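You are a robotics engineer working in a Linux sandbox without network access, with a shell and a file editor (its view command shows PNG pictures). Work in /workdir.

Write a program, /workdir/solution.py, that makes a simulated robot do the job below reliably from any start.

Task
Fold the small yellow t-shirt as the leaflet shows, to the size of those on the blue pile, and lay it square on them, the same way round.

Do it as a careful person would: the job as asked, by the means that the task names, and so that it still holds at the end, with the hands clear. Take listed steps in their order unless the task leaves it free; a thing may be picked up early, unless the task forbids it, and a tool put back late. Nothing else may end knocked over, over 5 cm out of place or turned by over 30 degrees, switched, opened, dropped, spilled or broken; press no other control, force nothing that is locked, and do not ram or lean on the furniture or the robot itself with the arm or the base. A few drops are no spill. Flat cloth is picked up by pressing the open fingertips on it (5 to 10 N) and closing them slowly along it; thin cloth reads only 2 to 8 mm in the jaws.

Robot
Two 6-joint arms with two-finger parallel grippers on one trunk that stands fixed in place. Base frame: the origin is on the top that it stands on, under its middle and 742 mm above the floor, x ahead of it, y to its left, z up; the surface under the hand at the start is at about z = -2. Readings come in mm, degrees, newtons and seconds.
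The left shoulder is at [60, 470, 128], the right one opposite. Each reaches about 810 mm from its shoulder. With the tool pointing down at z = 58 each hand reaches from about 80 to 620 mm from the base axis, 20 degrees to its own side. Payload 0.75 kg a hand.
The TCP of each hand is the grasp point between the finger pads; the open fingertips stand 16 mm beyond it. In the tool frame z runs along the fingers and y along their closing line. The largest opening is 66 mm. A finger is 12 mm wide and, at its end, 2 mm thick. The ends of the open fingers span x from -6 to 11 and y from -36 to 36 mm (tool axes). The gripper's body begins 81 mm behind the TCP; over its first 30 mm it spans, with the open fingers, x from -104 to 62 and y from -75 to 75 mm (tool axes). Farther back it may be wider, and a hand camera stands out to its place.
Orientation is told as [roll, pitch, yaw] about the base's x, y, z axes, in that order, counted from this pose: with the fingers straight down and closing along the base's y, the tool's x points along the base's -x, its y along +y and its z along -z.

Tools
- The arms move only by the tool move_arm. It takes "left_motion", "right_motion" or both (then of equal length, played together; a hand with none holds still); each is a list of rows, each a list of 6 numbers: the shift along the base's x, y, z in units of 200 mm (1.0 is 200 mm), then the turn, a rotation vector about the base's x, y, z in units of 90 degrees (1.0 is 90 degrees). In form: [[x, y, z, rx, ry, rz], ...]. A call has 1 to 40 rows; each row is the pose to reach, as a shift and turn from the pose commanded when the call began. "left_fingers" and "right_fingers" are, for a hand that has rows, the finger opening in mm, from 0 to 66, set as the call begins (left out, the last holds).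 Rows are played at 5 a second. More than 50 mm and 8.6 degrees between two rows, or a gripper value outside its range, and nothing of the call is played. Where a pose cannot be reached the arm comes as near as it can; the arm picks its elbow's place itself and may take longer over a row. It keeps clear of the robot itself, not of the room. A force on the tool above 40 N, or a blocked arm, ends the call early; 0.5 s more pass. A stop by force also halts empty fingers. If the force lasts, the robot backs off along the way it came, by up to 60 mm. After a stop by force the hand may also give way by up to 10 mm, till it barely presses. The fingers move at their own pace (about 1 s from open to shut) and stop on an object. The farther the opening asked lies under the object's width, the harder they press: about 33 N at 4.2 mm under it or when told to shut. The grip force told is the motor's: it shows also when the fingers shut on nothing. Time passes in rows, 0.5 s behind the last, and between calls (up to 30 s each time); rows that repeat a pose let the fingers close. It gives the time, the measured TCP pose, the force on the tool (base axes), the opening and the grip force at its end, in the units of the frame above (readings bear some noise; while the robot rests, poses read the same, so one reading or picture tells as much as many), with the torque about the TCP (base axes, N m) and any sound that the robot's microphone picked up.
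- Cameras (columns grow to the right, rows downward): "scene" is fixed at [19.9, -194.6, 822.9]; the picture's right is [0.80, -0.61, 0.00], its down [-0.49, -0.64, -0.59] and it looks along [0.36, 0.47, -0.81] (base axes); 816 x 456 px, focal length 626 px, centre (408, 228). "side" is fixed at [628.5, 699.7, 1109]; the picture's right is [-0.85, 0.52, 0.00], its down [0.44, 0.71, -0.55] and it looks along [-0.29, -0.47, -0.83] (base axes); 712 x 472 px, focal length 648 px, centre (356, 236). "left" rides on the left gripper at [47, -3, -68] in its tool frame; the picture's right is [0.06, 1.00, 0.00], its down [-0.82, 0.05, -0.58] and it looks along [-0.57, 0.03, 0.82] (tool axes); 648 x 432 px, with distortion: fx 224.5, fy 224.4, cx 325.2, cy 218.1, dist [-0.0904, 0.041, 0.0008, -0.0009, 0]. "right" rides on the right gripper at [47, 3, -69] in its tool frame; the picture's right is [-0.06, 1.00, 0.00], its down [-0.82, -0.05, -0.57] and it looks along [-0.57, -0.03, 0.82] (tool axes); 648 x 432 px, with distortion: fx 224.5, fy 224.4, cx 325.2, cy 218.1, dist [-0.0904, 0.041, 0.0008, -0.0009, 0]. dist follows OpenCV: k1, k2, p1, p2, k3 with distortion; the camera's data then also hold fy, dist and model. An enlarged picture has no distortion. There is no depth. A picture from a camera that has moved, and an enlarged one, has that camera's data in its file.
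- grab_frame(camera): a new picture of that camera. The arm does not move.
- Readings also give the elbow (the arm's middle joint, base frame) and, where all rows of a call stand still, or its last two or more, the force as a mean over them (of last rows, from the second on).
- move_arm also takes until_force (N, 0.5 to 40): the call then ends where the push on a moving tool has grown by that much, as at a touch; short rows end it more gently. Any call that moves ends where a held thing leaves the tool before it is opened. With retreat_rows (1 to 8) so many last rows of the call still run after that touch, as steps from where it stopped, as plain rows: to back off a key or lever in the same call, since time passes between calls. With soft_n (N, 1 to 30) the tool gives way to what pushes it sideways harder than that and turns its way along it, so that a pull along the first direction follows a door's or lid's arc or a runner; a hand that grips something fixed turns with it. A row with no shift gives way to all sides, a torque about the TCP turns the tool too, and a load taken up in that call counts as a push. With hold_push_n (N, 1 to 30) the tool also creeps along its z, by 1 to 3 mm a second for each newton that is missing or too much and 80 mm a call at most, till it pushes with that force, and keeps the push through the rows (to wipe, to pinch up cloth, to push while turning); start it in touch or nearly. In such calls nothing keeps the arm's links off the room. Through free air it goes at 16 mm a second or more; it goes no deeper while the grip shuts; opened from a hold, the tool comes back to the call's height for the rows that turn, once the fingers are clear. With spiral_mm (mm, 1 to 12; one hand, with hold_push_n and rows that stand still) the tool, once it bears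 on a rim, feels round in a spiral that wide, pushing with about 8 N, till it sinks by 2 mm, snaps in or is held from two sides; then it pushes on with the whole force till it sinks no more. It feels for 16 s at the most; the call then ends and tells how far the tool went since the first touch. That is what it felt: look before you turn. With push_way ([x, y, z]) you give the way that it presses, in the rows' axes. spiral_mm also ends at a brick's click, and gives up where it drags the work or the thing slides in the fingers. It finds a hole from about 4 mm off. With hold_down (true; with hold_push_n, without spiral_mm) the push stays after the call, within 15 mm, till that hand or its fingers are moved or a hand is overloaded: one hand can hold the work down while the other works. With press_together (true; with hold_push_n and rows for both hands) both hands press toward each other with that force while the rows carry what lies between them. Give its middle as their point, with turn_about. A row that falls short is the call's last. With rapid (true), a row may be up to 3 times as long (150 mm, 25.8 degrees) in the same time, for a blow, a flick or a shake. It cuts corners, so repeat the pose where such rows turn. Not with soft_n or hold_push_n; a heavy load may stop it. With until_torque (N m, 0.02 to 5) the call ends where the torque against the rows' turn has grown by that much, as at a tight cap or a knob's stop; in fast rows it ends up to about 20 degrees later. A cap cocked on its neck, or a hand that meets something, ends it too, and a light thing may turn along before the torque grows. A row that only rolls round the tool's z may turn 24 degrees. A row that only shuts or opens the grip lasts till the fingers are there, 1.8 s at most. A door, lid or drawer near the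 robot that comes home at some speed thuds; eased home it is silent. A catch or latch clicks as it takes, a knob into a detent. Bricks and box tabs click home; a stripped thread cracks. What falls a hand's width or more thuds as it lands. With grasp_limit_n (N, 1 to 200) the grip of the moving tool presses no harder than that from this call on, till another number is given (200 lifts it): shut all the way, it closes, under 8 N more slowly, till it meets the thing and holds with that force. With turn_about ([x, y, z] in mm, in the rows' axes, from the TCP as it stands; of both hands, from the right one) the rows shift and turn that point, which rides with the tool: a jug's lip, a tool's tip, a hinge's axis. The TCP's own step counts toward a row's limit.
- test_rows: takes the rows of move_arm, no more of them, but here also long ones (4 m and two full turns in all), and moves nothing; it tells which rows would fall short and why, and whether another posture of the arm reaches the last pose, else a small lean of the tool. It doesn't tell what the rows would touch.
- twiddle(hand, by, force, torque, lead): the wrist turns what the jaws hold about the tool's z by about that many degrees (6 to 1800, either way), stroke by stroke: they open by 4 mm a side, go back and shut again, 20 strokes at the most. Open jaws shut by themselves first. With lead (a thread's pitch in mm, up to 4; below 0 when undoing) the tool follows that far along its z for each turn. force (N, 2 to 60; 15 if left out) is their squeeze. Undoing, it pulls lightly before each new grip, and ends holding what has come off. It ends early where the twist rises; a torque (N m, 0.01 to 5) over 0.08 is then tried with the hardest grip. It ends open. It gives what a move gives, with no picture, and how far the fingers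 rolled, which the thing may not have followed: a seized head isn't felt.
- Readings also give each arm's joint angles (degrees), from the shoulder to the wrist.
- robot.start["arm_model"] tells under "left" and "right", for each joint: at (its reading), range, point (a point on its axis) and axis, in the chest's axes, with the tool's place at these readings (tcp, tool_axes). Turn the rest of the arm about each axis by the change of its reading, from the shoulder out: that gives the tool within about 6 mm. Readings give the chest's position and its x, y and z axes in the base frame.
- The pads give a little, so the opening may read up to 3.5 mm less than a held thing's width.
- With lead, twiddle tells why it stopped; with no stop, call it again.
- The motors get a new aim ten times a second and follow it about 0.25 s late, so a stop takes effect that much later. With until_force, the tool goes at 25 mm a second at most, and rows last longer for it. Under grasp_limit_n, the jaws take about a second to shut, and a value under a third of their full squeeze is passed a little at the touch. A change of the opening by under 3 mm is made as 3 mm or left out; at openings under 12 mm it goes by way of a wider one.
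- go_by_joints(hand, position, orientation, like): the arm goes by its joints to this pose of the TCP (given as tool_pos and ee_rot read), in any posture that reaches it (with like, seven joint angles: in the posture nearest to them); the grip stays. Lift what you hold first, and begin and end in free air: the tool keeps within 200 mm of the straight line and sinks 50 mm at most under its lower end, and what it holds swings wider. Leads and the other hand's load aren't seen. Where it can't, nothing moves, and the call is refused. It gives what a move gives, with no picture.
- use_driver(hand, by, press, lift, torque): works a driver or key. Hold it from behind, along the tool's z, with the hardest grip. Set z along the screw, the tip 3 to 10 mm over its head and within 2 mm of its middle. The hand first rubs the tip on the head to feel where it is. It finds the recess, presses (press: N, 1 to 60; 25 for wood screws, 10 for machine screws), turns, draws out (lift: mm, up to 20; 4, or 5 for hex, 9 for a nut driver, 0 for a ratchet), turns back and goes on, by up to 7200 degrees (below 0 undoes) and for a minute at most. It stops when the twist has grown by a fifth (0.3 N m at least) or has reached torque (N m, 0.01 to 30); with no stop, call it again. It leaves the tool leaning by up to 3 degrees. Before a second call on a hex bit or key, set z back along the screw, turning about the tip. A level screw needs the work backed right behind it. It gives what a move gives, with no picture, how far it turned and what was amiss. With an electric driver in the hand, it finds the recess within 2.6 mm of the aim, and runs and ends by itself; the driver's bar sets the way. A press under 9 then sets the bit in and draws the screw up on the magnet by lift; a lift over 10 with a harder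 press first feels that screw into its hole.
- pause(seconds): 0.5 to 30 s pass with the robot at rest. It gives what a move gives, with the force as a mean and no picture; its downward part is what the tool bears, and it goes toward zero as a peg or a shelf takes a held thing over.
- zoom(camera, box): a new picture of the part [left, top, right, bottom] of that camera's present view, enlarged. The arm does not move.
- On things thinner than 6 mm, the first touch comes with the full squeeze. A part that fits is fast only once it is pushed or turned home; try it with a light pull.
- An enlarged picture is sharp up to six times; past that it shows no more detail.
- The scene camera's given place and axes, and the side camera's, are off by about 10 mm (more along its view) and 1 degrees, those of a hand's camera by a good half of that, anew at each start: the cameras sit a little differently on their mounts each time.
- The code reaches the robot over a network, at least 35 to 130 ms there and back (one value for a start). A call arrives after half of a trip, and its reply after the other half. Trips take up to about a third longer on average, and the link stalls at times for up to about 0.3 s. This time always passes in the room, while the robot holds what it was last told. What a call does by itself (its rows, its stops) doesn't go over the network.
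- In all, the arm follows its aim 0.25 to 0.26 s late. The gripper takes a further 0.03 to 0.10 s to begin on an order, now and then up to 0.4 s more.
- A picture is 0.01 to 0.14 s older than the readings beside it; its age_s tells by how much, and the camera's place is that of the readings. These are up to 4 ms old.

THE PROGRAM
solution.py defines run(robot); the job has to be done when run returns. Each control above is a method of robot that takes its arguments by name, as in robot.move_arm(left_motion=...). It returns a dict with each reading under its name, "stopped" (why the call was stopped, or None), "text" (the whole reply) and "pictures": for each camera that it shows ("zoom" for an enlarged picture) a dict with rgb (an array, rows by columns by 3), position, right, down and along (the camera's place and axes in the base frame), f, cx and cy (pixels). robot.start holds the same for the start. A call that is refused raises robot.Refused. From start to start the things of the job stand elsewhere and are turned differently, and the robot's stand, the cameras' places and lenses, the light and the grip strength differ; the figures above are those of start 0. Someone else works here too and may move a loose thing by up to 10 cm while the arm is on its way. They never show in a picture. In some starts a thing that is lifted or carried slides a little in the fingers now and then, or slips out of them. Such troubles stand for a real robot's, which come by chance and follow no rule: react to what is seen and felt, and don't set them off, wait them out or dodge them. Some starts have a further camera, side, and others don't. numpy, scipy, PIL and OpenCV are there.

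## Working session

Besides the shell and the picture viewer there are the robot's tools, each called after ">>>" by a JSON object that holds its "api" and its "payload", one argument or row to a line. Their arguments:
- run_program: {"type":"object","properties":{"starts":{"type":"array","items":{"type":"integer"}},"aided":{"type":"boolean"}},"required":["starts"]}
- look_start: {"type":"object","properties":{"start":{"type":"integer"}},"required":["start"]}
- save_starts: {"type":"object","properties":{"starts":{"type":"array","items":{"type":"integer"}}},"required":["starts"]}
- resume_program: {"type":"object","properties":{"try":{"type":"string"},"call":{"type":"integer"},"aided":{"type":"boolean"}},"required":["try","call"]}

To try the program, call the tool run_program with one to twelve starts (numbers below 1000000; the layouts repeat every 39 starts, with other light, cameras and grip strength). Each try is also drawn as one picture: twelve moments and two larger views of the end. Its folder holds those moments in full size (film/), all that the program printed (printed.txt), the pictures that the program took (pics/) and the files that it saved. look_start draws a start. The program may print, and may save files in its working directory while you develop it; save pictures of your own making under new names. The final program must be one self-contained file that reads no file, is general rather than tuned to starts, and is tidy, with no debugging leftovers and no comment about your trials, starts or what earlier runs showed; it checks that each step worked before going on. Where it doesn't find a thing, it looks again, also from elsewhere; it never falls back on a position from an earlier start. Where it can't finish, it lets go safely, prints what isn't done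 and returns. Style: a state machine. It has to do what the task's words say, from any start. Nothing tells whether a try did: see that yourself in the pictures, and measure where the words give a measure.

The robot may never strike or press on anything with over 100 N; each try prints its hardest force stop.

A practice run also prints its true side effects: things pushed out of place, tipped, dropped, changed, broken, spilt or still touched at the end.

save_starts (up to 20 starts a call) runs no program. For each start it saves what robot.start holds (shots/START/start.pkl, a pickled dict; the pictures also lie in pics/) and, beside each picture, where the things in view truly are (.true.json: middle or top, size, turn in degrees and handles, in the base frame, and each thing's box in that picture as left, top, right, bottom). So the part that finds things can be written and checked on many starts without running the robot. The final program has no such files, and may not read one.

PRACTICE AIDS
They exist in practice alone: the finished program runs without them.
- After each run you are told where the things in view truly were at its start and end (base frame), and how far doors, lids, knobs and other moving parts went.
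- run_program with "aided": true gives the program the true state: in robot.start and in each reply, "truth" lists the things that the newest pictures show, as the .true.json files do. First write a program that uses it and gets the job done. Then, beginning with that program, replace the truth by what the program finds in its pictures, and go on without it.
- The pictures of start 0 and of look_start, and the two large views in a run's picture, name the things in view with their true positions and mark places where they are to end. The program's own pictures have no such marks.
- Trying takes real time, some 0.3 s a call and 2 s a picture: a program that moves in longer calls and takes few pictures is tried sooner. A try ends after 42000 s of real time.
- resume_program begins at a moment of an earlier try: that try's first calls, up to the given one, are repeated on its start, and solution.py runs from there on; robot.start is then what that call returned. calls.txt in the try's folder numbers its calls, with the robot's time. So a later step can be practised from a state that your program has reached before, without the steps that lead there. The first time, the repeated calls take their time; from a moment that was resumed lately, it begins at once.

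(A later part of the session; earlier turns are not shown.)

```bash
cd /workdir && cat src/70_hands.py src/75_places.py
```

```text
# ---------------------------------------------------------------- what the hands can do

def shifted(hand, q, shift):
    """The joints that move the fingertips by this much; at a joint's limit the tool turns a little."""
    point, axes = forward(hand, q)
    exact = inverse(hand, point + shift, axes)
    if ((exact > JOINT_LOW) & (exact < JOINT_HIGH)).all() and abs(exact - q).max() < 1:
        return exact

    def misfit(x):
        reached, turned = forward(hand, x)
        return np.r_[reached - point - shift, 30 * turn_between(axes, turned), 10 * (x - q)]

    return least_squares(misfit, np.clip(q, JOINT_LOW, JOINT_HIGH), bounds=(JOINT_LOW, JOINT_HIGH), max_nfev=15).x


def parked(hand):
    return inverse(hand, np.array([280, SIDE[hand] * 420, 260.0]), tool_axes(-SIDE[hand] * 0.3))


def looking(hand, target, distance, yaw):
    """Joints with which the hand's camera has the target in the middle of its clear view."""
    for lean in sorted(np.arange(-30, 60, 3) * DEG, key=abs):
        axes = tool_axes(yaw, lean, azimuth(hand, target))
        q = inverse(hand, target - axes @ ([47, 0, -84] + distance * np.array([-0.14, 0, 0.99])), axes)
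        if joint_room(q) > 0.08:
            return q
    raise NoWay("the camera cannot be brought there")


def give(hand, point):
    """How far the soft arm has to aim beyond a surface to press on it with about 8 N."""
    return norm(point[:2] - SHOULDER[hand][:2]) / 48


def between(first, last, count):
    return np.linspace(first, last, count + 1)[1:]


class Hands:
    """Travels, looks, pinches cloth, carries it and lets it go."""

    def __init__(self, robot):
        self.arms, self.planner = Arms(robot), Planner()
        self.holding, self.level, self.fingers, self.white = set(), {}, {}, {}

    def joints(self):
        return {hand: self.arms.joints(hand) for hand in HANDS}

    def tips(self, hand):
        return self.arms.pose(hand)[0]

    def ridge(self, hand):
        """The bearing of the ridge of cloth between the jaws."""
        return bearing(self.arms.aim(hand)[1][:, 1]) - np.pi / 2

    def go(self, paths, fingers=None, **options):
        """Plays joint paths; returns whether they ended at the force asked for."""
        fault = self.arms.play(paths, fingers, **options)
        if fault and ("until_force" not in options or "left the tool" in fault or "reach" in fault):
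            raise Trouble(fault)
        for hand in self.holding:
            if self.arms.opening(hand) < 0.5:
                raise Trouble("the %s hand holds nothing" % hand)
        return bool(fault)

    def nudge(self, shifts, fingers=None, **options):
        return self.go({hand: [shifted(hand, self.arms.joints(hand), shift)]
                        for hand, shift in shifts.items()}, fingers, **options)

    def travel(self, ways, fingers=None):
        """Takes empty hands through free air to the first joints of their ways, and on along these."""
        start = self.joints()
        paths = self.planner.free_way(start, {**start, **{hand: way[0] for hand, way in ways.items()}})
        self.go({hand: [*paths[hand][1:], *way[1:]] for hand, way in ways.items()}, fingers, step=90)
        for hand in ways:
            self.arms.hangs_free(hand)

    def plan_on(self, ways):
        now = self.joints()
        return self.planner.plan(ways, now, {hand: now[hand] for hand in HANDS if hand not in ways})[0]

    def plan_anew(self, ways, opening):
        return self.planner.plan(ways, {}, {hand: parked(hand) for hand in HANDS if hand not in ways}, opening)

    def view(self, hand):
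        view = self.arms.view(hand)
        view.clear, view.white = ~grown(self.fingers[hand], 4), self.white[hand]
        return view

    def hover(self, postures, opening):
        """Brings hands above these postures, parks an idle one, and gives what each lags by."""
        ways = {hand: [parked(hand)] * 2 for hand in HANDS if hand not in self.holding}
        ways.update({hand: [shifted(hand, q, height * UP) for height in (80, 35)] for hand, q in postures.items()})
        self.travel(ways, dict.fromkeys(postures, opening))
        return {hand: (forward(hand, q)[0] - self.tips(hand)) * [1, 1, 0] for hand, q in postures.items()}

    def press(self, postures, opening):
        """Sets the open fingertips down at these postures till they press with 5 N or a little more."""
        lag = self.hover(postures, opening)
        depth = {hand: give(hand, self.tips(hand)) for hand in postures}
        self.go({hand: [shifted(hand, q, lag[hand] + z * UP) for z in (18, 8, 2, -0.6 * depth[hand])]
                 for hand, q in postures.items()})
        for _ in range(16):
            light = [hand for hand in postures if self.arms.force(hand)[2] < 5]
            if not light:
                return
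            self.nudge({hand: -(1 + 0.3 * depth[hand]) * UP for hand in light})
        raise Trouble("the fingers feel nothing under them")

    def pinch(self, paths, opening, inward):
        """Pinches up cloth at the beginning of the paths, or farther inward; gives the rest of the paths."""
        empty = list(paths)
        for deeper in (0, 11, 24):
            self.press({hand: shifted(hand, paths[hand][0], at_height(deeper * inward[hand], 0.0))
                        for hand in empty}, opening)
            if self.arms.play({hand: [self.arms.joints(hand)] for hand in empty}, 0, hold_push_n=5):
                self.nudge(dict.fromkeys(empty, 0), 0)
            else:
                for hand in empty:
                    self.arms.pressed(hand, give(hand, self.tips(hand)))
            self.holding |= {hand for hand in empty if self.arms.opening(hand) >= 0.7}
            empty = [hand for hand in empty if hand not in self.holding]
            if not empty:
                return {hand: path[1:] for hand, path in paths.items()}
            self.nudge(dict.fromkeys(empty, 45 * UP))
        self.nudge(dict.fromkeys(paths, 15 * UP))
        self.let_go(paths)
        raise Trouble("the pinch caught nothing")

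    def wipe(self, paths, opening):
        """Presses the fingertips down and keeps them pressed along the paths."""
        self.press({hand: path[0] for hand, path in paths.items()}, opening)
        beyond = {hand: self.arms.aim(hand)[0] - forward(hand, path[0])[0] for hand, path in paths.items()}
        self.go({hand: [shifted(hand, q, beyond[hand]) for q in path[1:]] for hand, path in paths.items()},
                step=14, hold_push_n=3)
        for hand in paths:
            self.arms.pressed(hand, 0.7 * give(hand, self.tips(hand)))
        self.nudge(dict.fromkeys(paths, 60 * UP))

    def settle(self, goals):
        """Makes up for what the soft arms have fallen short of these places by."""
        misses = {hand: (goal - self.tips(hand)) * [1, 1, 0.6] for hand, goal in goals.items()}
        if max(map(norm, misses.values())) > 3:
            self.nudge(misses)

    def let_go(self, hands, opening=30.0):
        self.holding -= set(hands)
        self.nudge(dict.fromkeys(hands, 0), opening)
        self.go({hand: [shifted(hand, self.arms.joints(hand), rise * UP - 6 * self.arms.aim(hand)[1][:, 2])
                        for rise in (15, 60)] for hand in hands})

    def let_uncurl(self, hands, opening, away):
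        """Opens with one finger going up and the other away, so that the doubled edge can spring straight."""
        self.holding -= set(hands)
        self.nudge(dict.fromkeys(hands, 0), 16)
        paths = {}
        for hand in hands:
            jaws = self.arms.aim(hand)[1][:, 1]
            part = opening / 2 * at_height(np.sign(jaws[:2] @ away) * jaws, abs(jaws[2]))
            paths[hand] = [shifted(hand, self.arms.joints(hand), share * part + at_height(on * away, rise))
                           for share, on, rise in ((0.5, 0, 2), (1, 0, 4), (1, 3, 6), (1, 20, 22), (1, 25, 55))]
        self.go(paths, opening)

    def middle(self):
        return (self.tips("left") + self.tips("right"))[:2] / 2

    def gap(self):
        return norm((self.tips("left") - self.tips("right"))[:2])

    def draw_apart(self, postures):
        """Goes toward these postures till the cloth between the hands is taut."""
        for _ in range(3):
            if not self.go({hand: [q] for hand, q in postures.items()}, step=12, until_force=5.5):
                return
            apart = unit(self.tips("left") - self.tips("right"))
            self.nudge({hand: SIDE[hand] * 6 * apart for hand in HANDS})
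            if (self.arms.force("right") - self.arms.force("left")) @ apart > 9:
                return


# ---------------------------------------------------------------- where there is room for the shirt

# A place for the shirt: the frame at the middle of the edge that the hands hold, pointing into the
# cloth, the sign of v on the left hand's side, and how awkward the place is.
Place = namedtuple("Place", "frame left cost")
ROOM = Grid((-200, -700), (700, 700), 4.0)


def both_sides(half):
    half = np.atleast_2d(half)
    return np.r_[half, half * [1, -1]]


def free_room(boxes, table):
    """For each cell of the room's map, how far it is from where the boxes stand on the table."""
    points = at_height(ROOM.xy, table + 6)
    distance = np.minimum.reduce([box_distance(box, points) for box in boxes])
    return np.maximum(distance, 0) - ROOM.cell * ndimage.distance_transform_edt(distance <= 0)


class Places:
    """Weighs all the ways in which the shirt could lie on the table."""

    def __init__(self, planner, far_edge):
        self.origins = Grid((0, -280), (530, 290), 12.0).xy.reshape(-1, 1, 2)
        plates = [box for box in ROBOT_PARTS if box.half[2] < 20]
        hard = [box for box in ROBOT_PARTS if box.half[2] >= 20] + [planner.things["leaflet"]]
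        self.hard = free_room(hard, planner.table)
        self.tall = np.minimum.reduce([self.hard, free_room([planner.things["pile"]], planner.table),
                                       ROOM.xy[..., 0] + 80])
        self.low = np.minimum(free_room(plates, planner.table), -far_edge.local(ROOM.xy)[..., 0])

    def best(self, body, sleeves, pinches, held, track, track_room, angles=np.arange(0, 360, 7.5) * DEG):
        """Places from good to bad, for a shirt with these rims and places to pinch, hold high and hold low."""
        places, body = [], np.concatenate([body, *(body[::2] * [1, share] for share in (0.15, 0.45, 0.72))])
        for angle in angles:
            turned = Frame((0, 0), angle)

            def short(field, points, margin):
                cells = np.clip((self.origins + turned.place(points) - ROOM.low) / ROOM.cell + 0.5,
                                0, np.subtract(ROOM.shape, 1)).astype(int)
                return np.maximum(0, margin - field[cells[..., 0], cells[..., 1]].min(1))

            def stretch(left, points, near, far):
                reach = np.concatenate([
                    norm(self.origins + turned.place(np.multiply(points, [1, left * SIDE[hand]]))
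                         - SHOULDER[hand][:2]) for hand in HANDS], 1)
                return np.maximum(0, near - reach.min(1)) + np.maximum(0, reach.max(1) - far) / 2

            cost = ((short(self.tall, both_sides(body), 18) / 16) ** 2
                    + (short(self.tall, both_sides(sleeves), 10) / 30) ** 2
                    + (short(self.low, both_sides(body), 0) / 60) ** 2
                    + (short(self.tall, both_sides(pinches), 36) / 12) ** 2
                    + (short(self.low, both_sides(pinches + track), 35) / 20) ** 2
                    + (short(self.tall, both_sides(track), 30) / 30) ** 2
                    + (short(self.hard, both_sides(track), track_room) / 8) ** 2)
            for left in (1, -1):
                if left * turned.across[1] < -0.01:
                    continue
                total = (cost + 0.5 * turned.across[0] ** 2 + (stretch(left, pinches, 195, 630) / 40) ** 2
                         + (stretch(left, held, 220, 620) / 35) ** 2 + (stretch(left, track, 185, 680) / 12) ** 2
                         + (self.origins[:, 0, 1] / 700) ** 2)
                k = total.argmin()
                places.append(Place(Frame(self.origins[k, 0], angle), left, total[k]))
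        return sorted(places, key=lambda place: place.cost)

    def for_rope(self):
        rim = along_polyline([(-100, 0), (-100, 235), (0, 270), (100, 235), (100, 0)], 25)
        return self.best(rim, rim[:1], [(-40, 235), (40, 235)], [(0, 0)], [(0, 235)], 36)

    def for_spread(self, collar_far):
        """The free edge comes to lie where the hem is wanted, so that the shirt need not be turned over by its hem."""
        body = along_polyline([(-15, 0), (-15, 180), (320, 180), (320, 0)], 25)
        return self.best(body, [(0, 255), (60, 225)], [(295, 148)], [(300, 235)], [(5, 235), (45, 235), (85, 235)], 70,
                         (np.arange(-45, 46, 5) + (180 if collar_far else 0)) * DEG)

    def for_flat(self, collar_far):
        body = along_polyline([(0, 0), *HALF_BODY, (SHIRT_LENGTH, 0)], 25)
        return self.best(body, along_polyline(SLEEVE, 25), [(8, 145), (8, 60), (325, 195)], [(SHIRT_LENGTH, 145)],
                         [(8, 145)], 0, (np.arange(-30, 31, 5) + (0 if collar_far else 180)) * DEG)

    def nearer(self, hem, side, cuff):
        """Where to slide a shirt with this side folded in, for that side's hand to reach the hem and the other side."""
        hand = "left" if side * hem.across[1] > 0 else "right"
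        rim = along_polyline([(0, -100), (0, 92), (390, 92), (SHIRT_LENGTH, 45), (SHIRT_LENGTH, -45), (360, -150)], 15)

        def cost(frame):
            way = np.linspace(hem.place(rim * [1, side]), frame.place(rim * [1, side]), 5)
            room = ROOM.sample(self.tall, way).min(1)
            reach = norm(frame.place([(8, side * 60), (30, -side * 147), cuff]) - SHOULDER[hand][:2])
            return ((max(0, reach[0] - 630, reach[1:].min() - 630) / 40) ** 2
                    + (max(0, min(22, room[0]) - room.min()) / 8) ** 2 + (max(0, 22 - room[-1]) / 12) ** 2
                    + np.sqrt(norm(way[-1] - way[0]).max() / 150) + (wrap(frame.angle - hem.angle) / 0.4) ** 2)

        middle = np.array([200, 0])
        return min((Frame(Frame(hem.place(middle + [slant * far, side * far]), hem.angle + twist).place(-middle),
                          hem.angle + twist) for far in range(0, 230, 8) for slant in np.linspace(-0.6, 0.6, 13)
                    for twist in np.linspace(-1, 1, 7) * far / 450), key=cost)

    def clear_of_things(self, packet, length):
        """Where to slide a packet, backward, so that there is room for the hands beyond its collar end."""
        frames = [Frame(packet.place((-far, 0)), packet.angle) for far in (0, *range(40, 190, 10))]
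        return min(frames, key=lambda frame: max(0, 45 - ROOM.sample(
            self.tall, frame.place(both_sides([(length + 75, 0), (length + 75, 65)]))).min()))
```

```bash
cd /workdir && sed -n 288,362p src/80_job.py; cat src/10_head.py src/50_arms.py src/60_cloth.py
```

```text
    def on_cloth(self, hand, grasp, strict=1.0, lean=(0.0, 0.0)):
        return Stop(at_height(grasp.point, self.ground(hand, grasp.point)), grasp.ridge, strict, True, lean)

    def pinch(self, paths, opening):
        cloth = self.sight.cloth
        nearest = {hand: cloth.rim[norm(cloth.rim - forward(hand, path[0])[0][:2]).argmin()]
                   for hand, path in paths.items()}
        return self.hands.pinch(paths, opening, {hand: cloth.inward(point)[0] for hand, point in nearest.items()})

    def corner(self, tip):
        inward = self.sight.cloth.inward(tip)[0]
        return Grasp(tip + 14 * inward, bearing(inward))

    def crowded(self, point):
        return min(200.0, 5 * max(0.0, 22 - ROOM.sample(np.minimum(self.room.tall, self.room.low), point)))

    def sleeve_tips(self):
        """The outermost corners of the sleeves, by the hand on whose side they lie."""
        cloth, hem = self.sight.cloth, self.hem
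        sides = {hand: SIDE[hand] * np.sign(hem.across[1]) for hand in HANDS}
        return {hand: self.corner(cloth.farthest(side * hem.across + 0.4 * hem.along, hem.place((300, side * 200)), 130))
                for hand, side in sides.items()}

    def far_pairs(self):
        """Pairs of sharp corners so far apart that they are ends of the shirt, other than those last held."""
        pairs, least = [], 375 if self.last_lay else 410
        corners = [(self.corner(tip), share) for tip, share in self.sight.cloth.tips()]
        for (a, share_a), (b, share_b) in itertools.permutations(corners, 2):
            span, leftness = norm(a.point - b.point), unit(a.point - b.point)[1]
            again = sum(min(norm(a.point - held), norm(b.point - held)) < 70 for held in self.last_held) == 2
            if span > least and not again and leftness > -0.2:
                cost = 400 * (share_a + share_b) + self.crowded(a.point) + self.crowded(b.point) - span - 20 * leftness
                pairs.append((cost, {"left": a, "right": b}))
        return [pair for _, pair in sorted(pairs, key=lambda found: found[0])]

    def rope_stops(self, hand, start, ridge, place):
        """Lifts the shirt clear from the start and draws it out along the table."""
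        side = place.left * SIDE[hand]
        too_far = max(0.0, norm(place.frame.place((0, -270 * side)) - SHOULDER[hand][:2]) - 630)
        top = at_height(place.frame.place((0, (too_far - 270) * side)), 535)
        end = at_height(place.frame.place((0, (too_far + 265) * side)), 40)
        self.last_held, self.last_lay, self.tail = [], None, top[:2]
        return [Stop(point, ridge, 0.02) for point in [*between(start, top, 7), top, *between(top, end, 9)]]

    def hang_from(self, grasps):
        """Hangs the shirt from the first of these corners in reach and lays it down lengthwise, away from the pile."""
        first = "left" if self.pile.frame.origin[1] < 0 else "right"

        def plan(option):
            grasp, hand, place = option
            down = self.on_cloth(hand, grasp, 0.5)
            above = down.point + 70 * UP
            stops = [down, Stop(above, grasp.ridge, 0.5), *self.rope_stops(hand, above, grasp.ridge, place)]
            return self.hands.plan_anew({hand: stops}, 36)[0]

        paths = first_possible(plan, itertools.product(grasps, (first, OTHER[first]), self.places["rope"][:3]))
        self.hands.go(self.pinch(paths, 36), step=70)
        self.hands.let_go(paths)
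        return self.assess

    def string_out(self):
        """Takes the corner that sticks out most, or that hung lowest, so that an end of the shirt comes out."""
        cloth = self.sight.cloth
        tips = sorted(cloth.tips(), key=lambda tip: self.crowded(self.corner(tip[0]).point) + (
            50 * tip[1] - norm(tip[0] - cloth.core()) if self.tail is None else 300 * tip[1] + norm(tip[0] - self.tail)))
        return self.hang_from([self.corner(tip) for tip, _ in tips])

    def turn_over(self):
        """Takes the sleeve next to the pile over to the other side, which turns the shirt face down."""
        return self.hang_from([self.sleeve_tips()["left" if self.pile.frame.origin[1] > 0 else "right"]])

    def lay_stops(self, place, ridges, gap, lay):
        """Lowers the hanging shirt so that it trails behind the hands and ends flat at the place."""
        flat = max(24, lay.hang - lay.trail + 20)
        track = [(lay.trail + 12, lay.hang + 25), *np.linspace((lay.trail, lay.hang - 20), (38, flat), 9), (8, 9)]
"""Folds the yellow t-shirt as the leaflet shows and lays it on the blue pile.

Lengths are in mm and in the base frame, angles in radians unless a name says otherwise.
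A pose is a pair (point between the fingertips, tool axes as columns).
"""
import itertools
from collections import namedtuple

import cv2
import numpy as np
from scipy import ndimage
from scipy.optimize import least_squares
from scipy.spatial.transform import Rotation
from scipy.stats import theilslopes

HANDS = ("left", "right")
OTHER = {"left": "right", "right": "left"}
SIDE = {"left": 1.0, "right": -1.0}
UP = np.array([0.0, 0.0, 1.0])
DEG = np.pi / 180


# ---------------------------------------------------------------- small geometry

def norm(v):
    return np.linalg.norm(v, axis=-1)


def unit(v):
    v = np.asarray(v, float)
    return v / (norm(v)[..., None] + 1e-12)


def heading(angle):
    return np.array([np.cos(angle), np.sin(angle)])


def bearing(v):
    return np.arctan2(v[1], v[0])


def normal(v):
    return np.array([-v[1], v[0]])


def wrap(angle):
    return (angle + np.pi) % (2 * np.pi) - np.pi


def at_height(xy, z):
    xy = np.asarray(xy, float)[..., :2]
    return np.concatenate([xy, np.broadcast_to(z, xy.shape[:-1])[..., None]], -1)


def turn(vector):
    return Rotation.from_rotvec(vector).as_matrix()


def turn_between(first, second):
    return Rotation.from_matrix(second @ np.swapaxes(first, -1, -2)).as_rotvec()


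# ---------------------------------------------------------------- moving the arms

def in_rows(paths, step, swing):
    """Poses along the hands' joint paths of equal length, no farther apart than step and swing."""
    rows = {hand: [] for hand in paths}
    for k in range(1, max(map(len, paths.values()))):
        for count in itertools.count(2):
            parts = {hand: forward(hand, np.linspace(path[k - 1], path[k], count))
                     for hand, path in paths.items()}
            if all(norm(np.diff(points, axis=0)).max() <= step
                   and norm(turn_between(axes[:-1], axes[1:])).max() <= swing
                   for points, axes in parts.values()):
                break
        for hand, (points, axes) in parts.items():
            rows[hand] += zip(points[1:], axes[1:])
    return rows


class Arms:
    """Moves the hands to true poses, allowing for the offsets of the joints' readings."""

    def __init__(self, robot):
        self.robot, self.reply = robot, robot.start
        self.errors = {hand: np.zeros(len(ERROR_SPREAD)) for hand in HANDS}
        self.command = {hand: read_pose(self.reply, hand) for hand in HANDS}
        self.doubt = dict.fromkeys(HANDS, 0.2)

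    def joints(self, hand):
        return inverse(hand, *self.command[hand]) + self.errors[hand][:6]

    def aim(self, hand):
        return forward(hand, self.joints(hand))

    def pose(self, hand):
        return forward(hand, inverse(hand, *read_pose(self.reply, hand)) + self.errors[hand][:6])

    def force(self, hand):
        return np.array(self.reply[hand + "_ft_force"])

    def opening(self, hand):
        return self.reply[hand + "_gripper_width"]

    def play(self, paths, fingers=None, step=45.0, **options):
        """Plays a joint path for each hand named; returns None, or why it ended early."""
        rapid = step > 48
        paths = {hand: np.array([self.joints(hand), *path]) - self.errors[hand][:6]
                 for hand, path in paths.items()}
        rows = in_rows(paths, step, (20 if rapid else 8.3) * DEG)
        if rapid:
            options["rapid"] = True
        for hand in rows:
            width = fingers.get(hand) if isinstance(fingers, dict) else fingers
            if width is not None:
                options[hand + "_fingers"] = float(width)
        for begin in range(0, max(map(len, rows.values())), 40):
            for hand, path in rows.items():
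                point, axes = self.command[hand]
                options[hand + "_motion"] = [
                    np.r_[(p - point - TCP_TO_TIP * (a - axes)[:, 2]) / 200,
                          turn_between(axes, a) / (90 * DEG)].tolist()
                    for p, a in path[begin:begin + 40]]
            self.reply = self.robot.move_arm(**options)
            fault, short = self.reply["stopped"], "out of reach" in self.reply["text"]
            for hand, path in rows.items():
                wanted, reached = path[:begin + 40][-1], read_pose(self.reply, hand)
                astray = norm(reached[0] - wanted[0]) > (30 if short else 50)
                self.command[hand] = wanted
                if short or astray or self.reply["stopped"]:
                    self.command[hand], self.doubt[hand] = reached, 2.0
                if astray:
                    fault = fault or "the %s hand did not get there" % hand
            if fault:
                return fault
        return None

    def pressed(self, hand, depth):
        """After the hand has crept to a force: its command lies about this far beyond where it stands."""
        point, axes = self.command[hand]
        beyond = (point - read_pose(self.reply, hand)[0]) @ axes[:, 2]
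        self.command[hand] = point + (depth - beyond) * axes[:, 2], axes
        self.doubt[hand] += 0.8

    def hangs_free(self, hand):
        """In free air the hand stands about where its command is, which tells how far that has crept."""
        point, axes = self.command[hand]
        self.doubt[hand] = share = self.doubt[hand] / (1 + self.doubt[hand])
        self.command[hand] = point + share * (read_pose(self.reply, hand)[0] - point), axes

    def view(self, hand):
        view = View(hand, self.robot.grab_frame(camera=hand)["pictures"][hand], self.reply)
        view.correct(self.errors[hand])
        return view



# ---------------------------------------------------------------- the shirt's shape

# The flat shirt in its own frame: u runs from the hem to the collar, v across from the middle.
HALF_HEM, SHIRT_LENGTH = 155.0, 420.0
HALF_BODY = np.array([(0, HALF_HEM), (360, HALF_HEM), (SHIRT_LENGTH, 45)])
SLEEVE = np.array([(245, HALF_HEM), (220, 205), (300, 250), (360, HALF_HEM)])
CUFF = np.array([266.0, 214.0])


class Frame:
    """A place and a direction on the table."""

    def __init__(self, origin, angle):
        self.origin, self.angle = np.array(origin, float), angle
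        self.along, self.across = heading(angle), normal(heading(angle))

    def place(self, local):
        return self.origin + np.asarray(local, float) @ [self.along, self.across]

    def local(self, xy):
        return (np.asarray(xy)[..., :2] - self.origin) @ np.transpose([self.along, self.across])


def along_polyline(corners, step):
    corners = np.asarray(corners, float)
    return np.concatenate([np.linspace(a, b, 1 + int(norm(a - b) / step), endpoint=False)
                           for a, b in zip(corners, corners[1:])])


class Outline:
    """What a thing covers of the table."""

    def __init__(self, grid, mask):
        self.grid, self.mask = grid, mask
        self.points = grid.xy[mask]
        self.area = len(self.points) * grid.cell ** 2
        inside, outside = (cv2.distanceTransform(np.uint8(part), cv2.DIST_L2, 5) for part in (mask, ~mask))
        self.field = cv2.GaussianBlur(inside - outside - (mask - 0.5), (0, 0), 1) * grid.cell
        contour = max(cv2.findContours(np.uint8(mask), cv2.RETR_EXTERNAL, cv2.CHAIN_APPROX_NONE)[0], key=len)
        self.rim = grid.place(contour[:, 0])
        self.bends = grid.place(cv2.approxPolyDP(contour, 7 / grid.cell, True)[:, 0])

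    def core(self):
        return np.average(self.points, 0, self.field[self.mask] ** 4)

    def depth(self, xy):
        """How far inside the outline these places lie."""
        return self.grid.sample(self.field, xy)

    def inward(self, tip, reach=40):
        """The way into the cloth from a place on its rim, and the share of the cloth around that place."""
        near = self.points[norm(self.points - tip) < reach]
        return unit(near.mean(0) - tip), len(near) * self.grid.cell ** 2 / (np.pi * reach ** 2)

    def farthest(self, way, around, reach):
        near = self.rim[norm(self.rim - around) < max(reach, norm(self.rim - around).min() + 5)]
        return near[np.argmax(near @ way)]

    def inside(self, near, inset):
        """The place this far inside the rim, where the rim is nearest."""
        edge = self.rim[norm(self.rim - near).argmin()]
        return edge + inset * self.inward(edge, 20)[0]

    def tips(self):
        """The outline's corners, each with the share of cloth around it."""
        shares = [self.inward(bend)[1] for bend in self.bends]
        return [(bend, share) for bend, share in zip(self.bends, shares) if share < 0.43]

    def fit(self, frame, rim, stiffness=10.0):
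        """Moves the frame so that these points of its own, a little sheared or widened, lie on the rim.

        Gives the frame and the points' depths.
        """
        def misfit(x):
            bent = rim + np.outer(rim[:, 1], x[3:]) / HALF_HEM
            return np.r_[self.depth(Frame(frame.origin + x[:2], frame.angle + x[2] / 200).place(bent)),
                         np.tile(x[3:], 20) * stiffness / 10]
        x = least_squares(misfit, np.zeros(5), loss="cauchy", f_scale=3, max_nfev=30).x
        return Frame(frame.origin + x[:2], frame.angle + x[2] / 200), misfit(x)[:len(rim)]


def find_hem(cloth):
    """The frame of the straight end that looks most like the hem, and how well it does (0 to 1)."""
    sides = [along_polyline([(5, side * HALF_HEM), (125, side * HALF_HEM)], 10) for side in (1, -1)]
    end = along_polyline([(0, 5 - HALF_HEM), (0, HALF_HEM)], 10)
    best = (None, 0.0)
    for (a, _), (b, _) in itertools.permutations(cloth.tips(), 2):
        frame = Frame((a + b) / 2, bearing(normal(b - a)))
        if not 250 < norm(a - b) < 345 or cloth.depth(frame.place((80, 0))) < 30:
            continue
        frame, depths = cloth.fit(frame, np.concatenate([*sides, end]), 1.0)
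        parts = np.split(np.exp(-(depths / 10) ** 2), [len(sides[0]), 2 * len(sides[0])])
        u, v = frame.local(cloth.rim).T
        beyond = np.maximum(-u, abs(v) - HALF_HEM)[u < 125].max(initial=0)
        likeness = np.prod([part.mean() for part in parts]) ** (1 / 3) * np.exp(-(beyond / 55) ** 4)
        best = max(best, (frame, likeness), key=lambda found: found[1])
    return best


# A folded thing: the frame at the middle of its square end, its size, and how far its outline is off square.
Block = namedtuple("Block", "frame length width bulge dent")


def fit_block(outline, angle):
    """Measures a folded shirt whose collar points about that way."""
    frame = Frame(outline.points.mean(0), angle)
    for _ in range(4):
        u, v = frame.local(outline.rim).T
        band = (u > u.min() + 25) & (u < u.max() - 45) & (abs(v) > 40)
        sides = [band & (v * sign > 0) for sign in (1, -1)]
        if min(side.sum() for side in sides) < 10:
            raise Trouble("it has no straight sides")
        slope = np.mean([theilslopes(v[side][::3], u[side][::3])[0] for side in sides])
        frame = Frame(frame.origin, frame.angle + slope)
    left, right = (np.median(v[side]) for side in sides)
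    foot = (u < 0) & (v < left - 20) & (v > right + 20)
    if not foot.any():
        raise Trouble("it has no straight end")
    end = np.median(u[foot])
    beyond = np.maximum.reduce([v - left, right - v, end - u])
    return Block(Frame(frame.place((end, (left + right) / 2)), frame.angle), u.max() - end, left - right,
                 beyond.max(), -beyond[band | foot].min())
```

```bash
cd /workdir && cat src/45_plan.py src/65_room.py src/30_view.py; cat exp/par.py exp/rest.py exp/r3.py exp/devjob.py exp/devtail.py; cat mk.sh fk.sh
```

```text
# ---------------------------------------------------------------- planning the hands' ways

class Trouble(Exception):
    """A step did not go as planned."""


class NoWay(Trouble):
    """The arms cannot do this without leaving their reach or touching something."""


Box = namedtuple("Box", "middle axes half")
ROBOT_PARTS = [Box(np.array([0, 0, 40.0]), spin(2, angle), (48, 22, 50))
               for angle in np.arange(4) * np.pi / 4]
ROBOT_PARTS += [Box(np.array([-307, 0, 403.0]), spin(1, -0.29), (232, 36, 400))]
ROBOT_PARTS += [Box(np.array([0, 472 * side, 0]), np.eye(3), (160, 110, 18)) for side in (1, -1)]
ROBOT_PARTS += [Box(np.array([0, 472 * side, 0]), np.eye(3), (135, 88, 160)) for side in (1, -1)]

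# A stop on a hand's way: the fingertips' place, the yaw wanted there (up to half turns), how much
# that yaw matters, whether both fingertips have to touch, the lean wanted (a level vector), and the
# slope of what they touch (a level vector, uphill).
Stop = namedtuple("Stop", "point yaw strict level lean slope", defaults=(1.0, False, (0.0, 0.0), (0.0, 0.0)))

TURNS, LEANS, LEAN_WAYS = np.array(
    [(yaw * DEG, lean * DEG, way) for yaw in range(0, 360, 15)
     for lean in (0, 10, 20, 28, 36, 44, 54, 66, 80, 95) for way in range(6 if lean else 1)]).T


def box_distance(box, points):
    outside = abs((points - box.middle) @ box.axes) - box.half
    return norm(np.maximum(outside, 0)) + np.minimum(outside.max(-1), 0)


def joint_room(q):
    """How far the joints are from their limits, and the elbow from sticking out over the robot's side."""
    elbow_in = 0.2 + np.sin(q[..., 1]) * abs(np.sin(q[..., 0]))
    return np.minimum(np.minimum(q - JOINT_LOW, JOINT_HIGH - q).min(-1), elbow_in)


def crowding(gap):
    return np.maximum(0, 1 - gap / 22) ** 2 + 50 * (gap < 2)


class Planner:
    """Chooses the tools' axes along the fingertips' ways, clear of the room and of each other."""

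    def __init__(self):
        self.table, self.things = 0.0, {}

    def clearance(self, hand, balls):
        balls, radii = balls[..., :-4, :], RADII[:-4]
        soft = balls[..., 2] - self.table + 8
        hard = np.full(soft.shape, np.inf)
        low, high = balls.reshape(-1, 3).min(0), balls.reshape(-1, 3).max(0)
        for name, box in [*enumerate(ROBOT_PARTS), *self.things.items()]:
            if box_distance(box, (low + high) / 2) > norm(high - low) / 2 + 70:
                continue
            if name == "pile":
                soft = np.minimum(soft, box_distance(box, balls))
            else:
                hard = np.minimum(hard, box_distance(box, balls))
        soft[..., :2] += 25
        return (np.minimum(soft, hard) - radii).min(-1)

    def choices(self, hand, stop, opening, most=220):
        """The joints, balls, costs and half turns of the best postures at a stop."""
        yaw, outward = stop.yaw + TURNS, azimuth(hand, stop.point)
        toward = np.choose(LEAN_WAYS.astype(int), 
                           [yaw, yaw + np.pi, outward, outward + 0.7, outward - 0.7, bearing(stop.lean)])
        axes = turn(at_height(-normal(stop.slope), 0.0)) @ tool_axes(yaw, LEANS, toward)
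        q = inverse(hand, stop.point, axes)
        room = joint_room(q)
        if stop.level:
            above = inverse(hand, stop.point + 50 * UP, axes)
            usable = (LEAN_WAYS < 2) & (LEANS < 45 * DEG) & (abs(above - q).max(-1) < 0.8)
            room = np.where(usable, np.minimum(room, joint_room(above)), -1)
        cost = (stop.strict * (wrap(2 * TURNS) / 2) ** 2 + 0.6 * norm((LEANS * heading(toward)).T - stop.lean) ** 2
                + np.maximum(0, 1 - room / 0.12) ** 2 + 0.03 * q[:, 3] ** 2)
        best = np.flatnonzero(room > 0)
        best = best[np.argsort(cost[best])[:2 * most]]
        if len(best) == 0:
            raise NoWay("out of the %s hand's reach" % hand)
        balls = body(hand, q[best], opening)
        cost = cost[best] + crowding(self.clearance(hand, balls))
        kept = np.argsort(cost)[:most]
        return q[best[kept]], balls[kept], cost[kept], np.cos(TURNS[best[kept]] + 0.01) < 0

    @staticmethod
    def cheapest(choices, others, start):
        """The cost, joints and balls of the smoothest cheap chain through the choices."""
        total, before, trail = np.zeros(1), None if start is None else start[None], []
        for k, (q, balls, cost, half_turn) in enumerate(choices):
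            if others is not None:
                cost = cost + crowding(gap_between(balls, others[k]))
            change = total[None] + (0 if before is None else ((q[:, None] - before) ** 2).sum(-1) ** 1.5)
            if k:
                change = change + 4 * (half_turn[:, None] != choices[k - 1][3])
            trail.append(np.broadcast_to(change.argmin(1), len(q)))
            total, before = cost + change.min(1), q
        picks = [total.argmin()]
        for back in trail[:0:-1]:
            picks.insert(0, back[picks[0]])
        return total.min(), *(np.array([c[part][k] for c, k in zip(choices, picks)]) for part in (0, 1))

    def plan(self, ways, starts, standing, opening=40.0):
        """Joint paths through the stops of one or both hands, and their cost for each stop.

        starts holds the joints of hands that go on from where they are; standing those of a hand at rest.
        """
        choices = {hand: [self.choices(hand, stop, opening) for stop in way] for hand, way in ways.items()}
        best = (np.inf, None)
        for first in ways:
            second, count = OTHER[first], len(ways[first])
            others = [body(second, standing[second], OPEN)] * count if second in standing else None
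            paths, costs = {}, {}
            for hand in [first, second, first] if second in ways else [first]:
                costs[hand], paths[hand], others = self.cheapest(choices[hand], others, starts.get(hand))
            best = min(best, (sum(costs.values()), paths), key=lambda found: found[0])
        if best[0] > 50 + count or count > 1 and self.gaps(
                {**{hand: np.array([q] * count) for hand, q in standing.items()}, **best[1]}, opening, 0).min() < -9:
            raise NoWay("no room for the hands")
        return best[1], best[0] / count

    def gaps(self, paths, opening, sag):
        """The least gaps along the paths: between the arms, and between each arm and the room."""
        balls = {hand: body(hand, np.linspace(path[:-1], path[1:], 10), opening) for hand, path in paths.items()}
        return np.array([gap_between(*balls.values()).min()]
                        + [self.clearance(hand, balls[hand] - sag * UP).min() for hand in HANDS])

    def free_way(self, start, end):
        """Joint paths for both hands from start to end on which they touch nothing."""
        def gaps(paths):
            return self.gaps(paths, OPEN, 25)

        def raised(q):
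            return np.r_[q[0], max(q[1] - 0.35, -1.0), q[2:]]

        def drawn_in(q):
            return np.r_[q[0], -0.6, 1.7, q[3:]]

        def swung_ahead(q):
            return raised(np.r_[0.6 * q[0], q[1:]])

        def detours(a, b):
            if a is b:
                return [[a] * 4]
            return [np.linspace(a, b, 4), [a, raised(a), raised(b), b], [a, a, a, b], [a, b, b, b],
                    [a, drawn_in(a), drawn_in(b), b], [a, swung_ahead(a), swung_ahead(b), b]]

        wanted = np.minimum(14, np.minimum(*(gaps({hand: np.array([q[hand]] * 2) for hand in HANDS})
                                             for q in (start, end))) - 3)
        options = sorted(itertools.product(*(enumerate(detours(start[hand], end[hand])) for hand in HANDS)),
                         key=lambda pair: pair[0][0] + pair[1][0])
        for pair in options:
            paths = {hand: np.array(path) for hand, (_, path) in zip(HANDS, pair)}
            if (gaps(paths) >= wanted).all():
                return paths
        raise NoWay("no free way")

# ---------------------------------------------------------------- the other things on the table

MAP = Grid((-180, -520), (600, 560), 1.5)
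CARD_LEAN, CARD_HALF_WIDTH, CARD_HEIGHT = 28 * DEG, 210.0, 265.0


def find_leaflet(points, table):
    """The frame at the middle of the leaflet's foot, pointing to its back, from points on its print."""
    height = points[:, 2] - table
    points = points[(height > 12) & (height < CARD_HEIGHT) & (points[:, 0] > 250) & (norm(points) < 900)]
    setback, high = (points[:, 2] - table) * np.tan(CARD_LEAN), points[:, 2] > table + 60
    if high.sum() < 30:
        return None
    votes = []
    for angle in np.arange(-50, 50) * DEG:
        feet = np.sort((points[:, :2] @ heading(angle) - setback)[high])
        counts = np.searchsorted(feet, feet + 12) - np.arange(len(feet))
        votes.append((counts.max(), angle, feet[counts.argmax()] + 6))
    _, angle, foot = max(votes)
    frame = Frame(foot * heading(angle), angle)
    u, v = frame.local(points).T
    on_card = abs(u - setback) < 10
    on_card &= abs(v - np.median(v[on_card])) < 1.5 * CARD_HALF_WIDTH
    if on_card.sum() < 50 or np.ptp(points[on_card, 2]) < 80:
        return None
    slope, shift = np.polyfit(v[on_card], (u - setback)[on_card], 1)
    middle = np.sort(v[on_card])[[2, -3]].mean()
    return Frame(frame.place((shift + slope * middle, middle)), angle - slope)


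def leaflet_box(frame, table):
    axes = spin(2, frame.angle) @ spin(1, CARD_LEAN)
    return Box(at_height(frame.origin, table) + axes @ [60, 0, 150], axes, (60, CARD_HALF_WIDTH + 10, 155))


def find_pile(views, z):
    """The pile's top as a block, from views that have the whole of it between them."""
    blue, seen = 0, 0
    for view in views:
        image, clear = view.colours(MAP, z)
        blue, seen = blue + (is_blue(image) & clear), seen + clear
    mask = ndimage.binary_fill_holes(largest_part(grown(grown(grown(blue > 0.7 * seen, 2), -5), 3)))
    if not 25000 < mask.sum() * MAP.cell ** 2 < 70000:
        return None
    outline = Outline(MAP, mask)
    corners = cv2.boxPoints(cv2.minAreaRect(np.float32(outline.rim)))
    frame = Frame(corners.mean(0), bearing(max(np.diff(corners, axis=0), key=norm)))
    u, v = frame.local(outline.points).T
    shade = np.log(mosaic(views, MAP, z)[..., 2] + 0.02)
    lines = abs(cv2.GaussianBlur(shade, (0, 0), 1.5) - cv2.GaussianBlur(shade, (0, 0), 4))[mask]

    def collar_signs(depth):
        """The collar's end has sloping shoulders, and the collar's seams show near it."""
        return np.log(lines[(depth > 18) & (depth < 60) & (abs(v) < 50)].mean()) - 2 * np.log((depth < 16).sum())

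    turned = collar_signs(u - u.min()) > collar_signs(u.max() - u)
    return fit_block(outline, frame.angle + np.pi * turned)


def height_of(block, points):
    """The height of a folded thing's top, from the points in space that lie on it."""
    u, v = block.frame.local(points).T
    on_top = (u > 15) & (u < block.length - 25) & (abs(v) < block.width / 2 - 15) & (abs(points[:, 2] - 50) < 50)
    return np.median(points[on_top, 2]) if on_top.sum() >= 5 else None


def pile_box(pile, table, top):
    return Box(at_height(pile.frame.place((pile.length / 2, 0)), (table + top) / 2), spin(2, pile.frame.angle),
               (pile.length / 2 + 3, pile.width / 2 + 5, (top - table) / 2))


def find_far_edge(views, table):
    """The frame, pointing outward, on the straight line ahead across which the colour changes most."""
    grid = Grid((200, -420), (680, 420), 3.0)
    image = mosaic(views, grid, table)
    bare = ~grown(is_yellow(image) | is_blue(image) | (image.sum(-1) < 0.1), 4)
    xy, colours, steps = grid.xy[bare], np.log(image[bare] + 0.02), []
    colours += 3 * (colours - colours.mean(1, keepdims=True))
    for angle in np.arange(-25, 26) * DEG:
        strips = np.clip((xy @ heading(angle) - 340) / 3, 0, 90).astype(int)
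        means = np.array([np.bincount(strips, channel, 91) for channel in colours.T]) / (np.bincount(strips, None, 91) + 1)
        step = norm((means[:, 5:-1] - means[:, 1:-5]).T)
        steps.append((step.max(), angle, 350 + 3 * step.argmax()))
    _, angle, distance = max(steps)
    return Frame(distance * heading(angle), angle)


# ---------------------------------------------------------------- pictures

class Grid:
    """A map of the table seen from above: rows run along x, columns along y."""

    def __init__(self, low, high, cell):
        self.low, self.cell = np.array(low, float), cell
        self.xy = np.stack(np.meshgrid(*(np.arange(a, b, cell) for a, b in zip(low, high)),
                                       indexing="ij"), -1)
        self.shape = self.xy.shape[:2]

    def pixel(self, xy):
        return ((np.asarray(xy)[..., :2] - self.low) / self.cell)[..., ::-1]

    def place(self, pixel):
        return self.low + self.cell * np.asarray(pixel)[..., ::-1]

    def sample(self, image, xy):
        index = np.moveaxis(np.atleast_2d(self.pixel(xy))[..., ::-1], -1, 0)
        values = ndimage.map_coordinates(image, index, order=1, mode="nearest", output=float)
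        return values.reshape(np.shape(xy)[:-1])

    def fill(self, polygon):
        image = np.zeros(self.shape, np.uint8)
        cv2.fillPoly(image, [np.int32(np.round(self.pixel(polygon) * 16))], 1, shift=4)
        return image > 0


def disc(radius):
    return cv2.getStructuringElement(cv2.MORPH_ELLIPSE, (2 * radius + 1,) * 2)


def grown(mask, radius):
    change = cv2.dilate if radius > 0 else cv2.erode
    return change(mask.astype(np.uint8), disc(abs(radius))) > 0


def largest_part(mask):
    labels, count = ndimage.label(mask)
    if count == 0:
        return mask
    return labels == 1 + np.argmax(np.bincount(labels.ravel())[1:])


class View:
    """A hand camera's picture with the camera's place."""

    def __init__(self, hand, picture, reply):
        self.hand, self.rgb = hand, np.ascontiguousarray(picture["rgb"])
        self.matrix = np.array([[picture["f"], 0, picture["cx"]],
                                [0, picture.get("fy", picture["f"]), picture["cy"]], [0, 0, 1.0]])
        self.dist = np.array(picture.get("dist", np.zeros(5)), float)
        self.position = np.array(picture["position"], float)
        self.axes = np.column_stack([picture[name] for name in ("right", "down", "along")])
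        point, axes = read_pose(reply, hand)
        self.joints = inverse(hand, point, axes)
        self.mount = (axes.T @ (self.position - point), axes.T @ self.axes)
        self.clear, self.white = np.ones(self.rgb.shape[:2], bool), np.full(3, 200.0)

    def correct(self, errors):
        """Moves the camera to its true place, given the joints' offsets and the mount's errors."""
        point, axes = forward(self.hand, self.joints + errors[:6])
        self.position = point + axes @ (self.mount[0] + errors[9:])
        self.axes = axes @ turn(errors[6:9]) @ self.mount[1]

    def project(self, points):
        local = (points - self.position) @ self.axes
        depth = np.maximum(local[..., 2], 1e-3)
        x, y = np.clip(local[..., 0] / depth, -9, 9), np.clip(local[..., 1] / depth, -9, 9)
        k1, k2, p1, p2, k3 = self.dist
        r = x * x + y * y
        gain = 1 + r * (k1 + r * (k2 + r * k3))
        bent = np.stack([x * gain + 2 * p1 * x * y + p2 * (r + 2 * x * x),
                         y * gain + 2 * p2 * x * y + p1 * (r + 2 * y * y)], -1)
        return np.clip(bent * np.diag(self.matrix)[:2] + self.matrix[:2, 2] - 0.5, -9999, 9999)

    def local_rays(self, pixels):
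        pixels = np.float64(pixels).reshape(-1, 1, 2) + 0.5
        flat = cv2.undistortPointsIter(pixels, self.matrix, self.dist, None, None, (3, 30, 1e-9))
        return unit(at_height(flat.reshape(-1, 2), 1.0))

    def on_level(self, pixels, z):
        rays = self.local_rays(pixels) @ self.axes.T
        return (self.position + rays * ((z - self.position[2]) / rays[:, 2])[:, None])[:, :2]

    def from_above(self, grid, z, *images):
        """The images of this view, laid on the level z of the grid."""
        pixels = np.float32(self.project(at_height(grid.xy, z)))
        return [cv2.remap(np.float32(image) if image.dtype == bool else image, pixels, None,
                          cv2.INTER_LINEAR) for image in images]

    def colours(self, grid, z):
        """The colours on the level z as shares of the table's white, and where they are seen."""
        image, clear = self.from_above(grid, z, np.float32((self.rgb + 4.0) / (self.white + 4)), self.clear)
        return image, clear > 0.99


def table_white(views):
    pixels = np.concatenate([view.rgb[:170:3, ::3].reshape(-1, 3) for view in views])
    return np.median(pixels[pixels.min(1) >= np.percentile(pixels.min(1), 60)], 0)


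def mosaic(views, grid, z):
    """The views joined on the level z, each place taken from those that see it most steeply."""
    total, weights = 0.0, 1e-9
    for view in views:
        image, seen = view.colours(grid, z)
        steepness = unit(at_height(grid.xy, z) - view.position)[..., 2]
        weight = np.minimum(cv2.distanceTransform(np.uint8(seen), cv2.DIST_L2, 3) / 12, 1) * steepness ** 12
        total, weights = total + image * weight[..., None], weights + weight
    return np.float32(total / weights[..., None])


def is_yellow(image):
    red, green, blue = np.moveaxis(cv2.GaussianBlur(image, (0, 0), 0.8), -1, 0)
    return (blue < 0.66 * np.minimum(red, 1.15 * green)) & (red > 0.12)


def is_blue(image):
    red, green, blue = np.moveaxis(cv2.GaussianBlur(image, (0, 0), 0.8), -1, 0)
    return (blue > 1.35 * red) & (blue > red + 0.12) & (blue > green)


class Par(Job):
    SIDE_FOLD=Fold(32,.8,40,18,50); HEM_FOLD=Fold(32,.8,40,30,50); NARROWER=26; TAPER=.022; SHORTER=0; TILT=.15; CARRY_OPENING=54; CARRY_INSET=21; TOUCH=5; SINK=5; LAY_LEAN=.9
    def snap2(s):
        note('  tools',*[(np.int_(100*s.arms.pose(h)[1][:,2]),np.int_(100*s.arms.pose(h)[1][:,1])) for h in HANDS]); [s.hands.view(h) for h in HANDS if s.HANDSNAP]
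    HANDSNAP=True; HEM_INSET=11; HEM_SLANT=np.pi/4; HEM_LEAN=.4
    def snap(s):
        s.robot.grab_frame(camera='scene'); s.snap2(); s.robot.shirt()
    def blk(s,name,b,ref=None):
        note('BLOCK',name,b.frame.origin if ref is None else ref.local(b.frame.origin),round(wrap(b.frame.angle-(ref.angle if ref else 0))/DEG,1),np.array(b[1:]))
    def fold_hem(s):
        try: return Job.fold_hem(s)
        finally: s.blk('strip',s.strip)
    def slide(s,p,f,g):
        note('NOTE slide',f.origin,round(f.angle/DEG),'to',g.origin,round(g.angle/DEG)); Job.slide(s,p,f,g)
    def check_pile(s):
        s.blk('packet',s.packet)
        try: n=Job.check_pile(s)
        finally: s.show(s.sight.image)
        s.blk('laid',s.packet,s.pile.frame); s.blk('pile',s.pile); return n
import re as _re
def restore(s,run):
    d='/workdir/runs/'+run; cal=_pk.load(open(d+'/cal.pkl','rb')); s.arms.errors,s.hands.white,s.hands.fingers=cal[:3]
    t=[l for l in open(d+'/notes.txt') if l.startswith('places')][-1].replace('np.float64','').replace('None','0 0 0'); x=[float(v) for v in _re.findall(r'-?\d+\.?\d*',t[t.index('level'):])]
    s.hands.level=dict(left=x[0],right=x[1]); s.planner.table=(x[0]+x[1])/2
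    s.pile=Block(Frame(np.array(x[2:4])-x[5]/2*heading(x[4]*DEG),x[4]*DEG),*x[5:9]); s.pile_top=x[9]; s.planner.things['pile']=pile_box(s.pile,s.planner.table,s.pile_top+5)
    s.set_leaflet(Frame(x[10:12],x[12]*DEG) if x[10] else None); s.far_edge=Frame((600 if x[10] else 450,0),0.); s.choose_places()
    for h in HANDS:
        p,A=s.arms.command[h]; s.arms.doubt[h]=5.
class Dev(Par):
    def run(s):
        if '/tmp/f_' in _os.getcwd(): return Job.run(s)
        restore(s,'016_start%d'%START); s.hem=find_hem(s.look())[0]; st=s.fold_side
        while st!=s.finish: note('NOTE',st.__name__); st=st()

class DevLog(Dev):
    def show(s,im):
        n=s.robot.n; cv2.imwrite(f'o{n:03d}.png',np.uint8(np.clip(im[::-1,::-1,::-1]*210,0,255))[30:470,40:-60]); keep(f'o{n:03d}',(s.robot.shirt(),np.float16(im)))
    def look(s,*a):
        c=Dev.look(s,*a); s.show(s.sight.image); return c
    def choose_places(s):
        Dev.choose_places(s); note('places',{k:(v[0].frame.origin,round(v[0].frame.angle/DEG),round(v[0].cost,1)) for k,v in s.places.items()},'level',s.hands.level,'pile',s.pile.frame.place((s.pile.length/2,0)),round(s.pile.frame.angle/DEG),np.array([*s.pile[1:],s.pile_top]),'leaflet',s.leaflet and (s.leaflet.origin,round(s.leaflet.angle/DEG)))
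        keep('cal',(s.arms.errors,s.hands.white,s.hands.fingers,None))
    def assess(s):
        n=Dev.assess(s); h,l=find_hem(s.sight.cloth); note('ROUND',s.rounds,'area',int(s.sight.cloth.area),'like',round(l,2),'len',h and h.local(s.sight.cloth.rim).max(0),'print',h and s.print_shows(),'->',n.__name__); return n
    def recover(s,state,t):
        note('TROUBLE',state.__name__,t,_tb.format_exc().split('\n')[3:-2:2] if isinstance(t,NoWay) else ''); return Dev.recover(s,state,t)
def run(robot): DevLog(robot).run()

# ======== development only
import pickle as _pk, time as _tm, os as _os, sys as _sys, traceback as _tb
np.set_printoptions(precision=1,suppress=True,linewidth=220)
START=int(_os.getcwd().split('start')[-1].split('_')[0]) if 'start' in _os.getcwd() else 0
_LOG=[]
def note(*a):
    with open('notes.txt','a') as f: print(*a,file=f)
def keep(name,obj): _pk.dump(obj,open(name+'.pkl','wb'))
class Proxy:
    def __init__(s,r): s.r=r; s.start=r.start; s.Refused=r.Refused; s.t0=_tm.time(); s.truth=r.start.get('truth',[]); s.n=0
    def __getattr__(s,name):
        def call(**kw):
            o=getattr(s.r,name)(**kw); s.n+=1
            pics=o.get('pictures') or {}
            for c,p in pics.items(): cv2.imwrite(f'c{s.n:03d}_{c}.png',np.ascontiguousarray(p['rgb'][...,::-1]),[cv2.IMWRITE_PNG_COMPRESSION,1])
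            _LOG.append((name,kw,{**o,'pictures':{c:{k:v for k,v in p.items() if k!='rgb'} for c,p in pics.items()}}))
            if o.get('truth'): s.truth=o['truth']
            if name=='move_arm':
                hs=[h for h in HANDS if h+'_motion' in kw]
                note(f"#{s.n} {o['time']:.1f}s/{_tm.time()-s.t0:.0f} rows {len(kw[hs[0]+'_motion'])}",*[f"{h[0]}:{read_pose(o,h)[0].round().astype(int)} F{np.array(o[h+'_ft_force'])} w{o[h+'_gripper_width']}/{o[h+'_finger_force']:.0f}" for h in hs],(o['stopped'] or '')[:70])
                for l in o['text'].split('\n'):
                    if not any(k in l for k in('left_','right_','chest','time:','joints allow','stopped in')): note('   !!',l)
            elif pics: note(f'#{s.n} pic',*pics)
            return o
        return call
    def shirt(s):
        for t in s.truth:
            if 'yellow' in t['name']:
                note('  truth own',np.int_(t['own_corners']).tolist(),'neck',t['neck'],'open',t['lies_open'],'top',t['top_z'],{k:v for k,v in t.items() if k not in('own_corners','neck','lies_open','top_z','name','centre','corners','box')}); return t
_run=run
def run(robot):
    p=Proxy(robot)
    try: _run(p)
    except Exception: note(_tb.format_exc()); print(_tb.format_exc()[-90:])
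    finally: keep('log',_LOG)
#!/bin/sh
cat src/[0-9]*.py exp/par.py exp/rest.py exp/$1.py exp/devjob.py exp/devtail.py > solution.py
#!/bin/bash
# dry runs, two at a time
printf '%s\n' "$@" | xargs -P2 -I{} sh -c 'OMP_NUM_THREADS=1 timeout 100 python3 fake.py {} 2>&1 | uniq | cut -c1-200 | tail -n 4 | sed "s/^/{}: /"'
```

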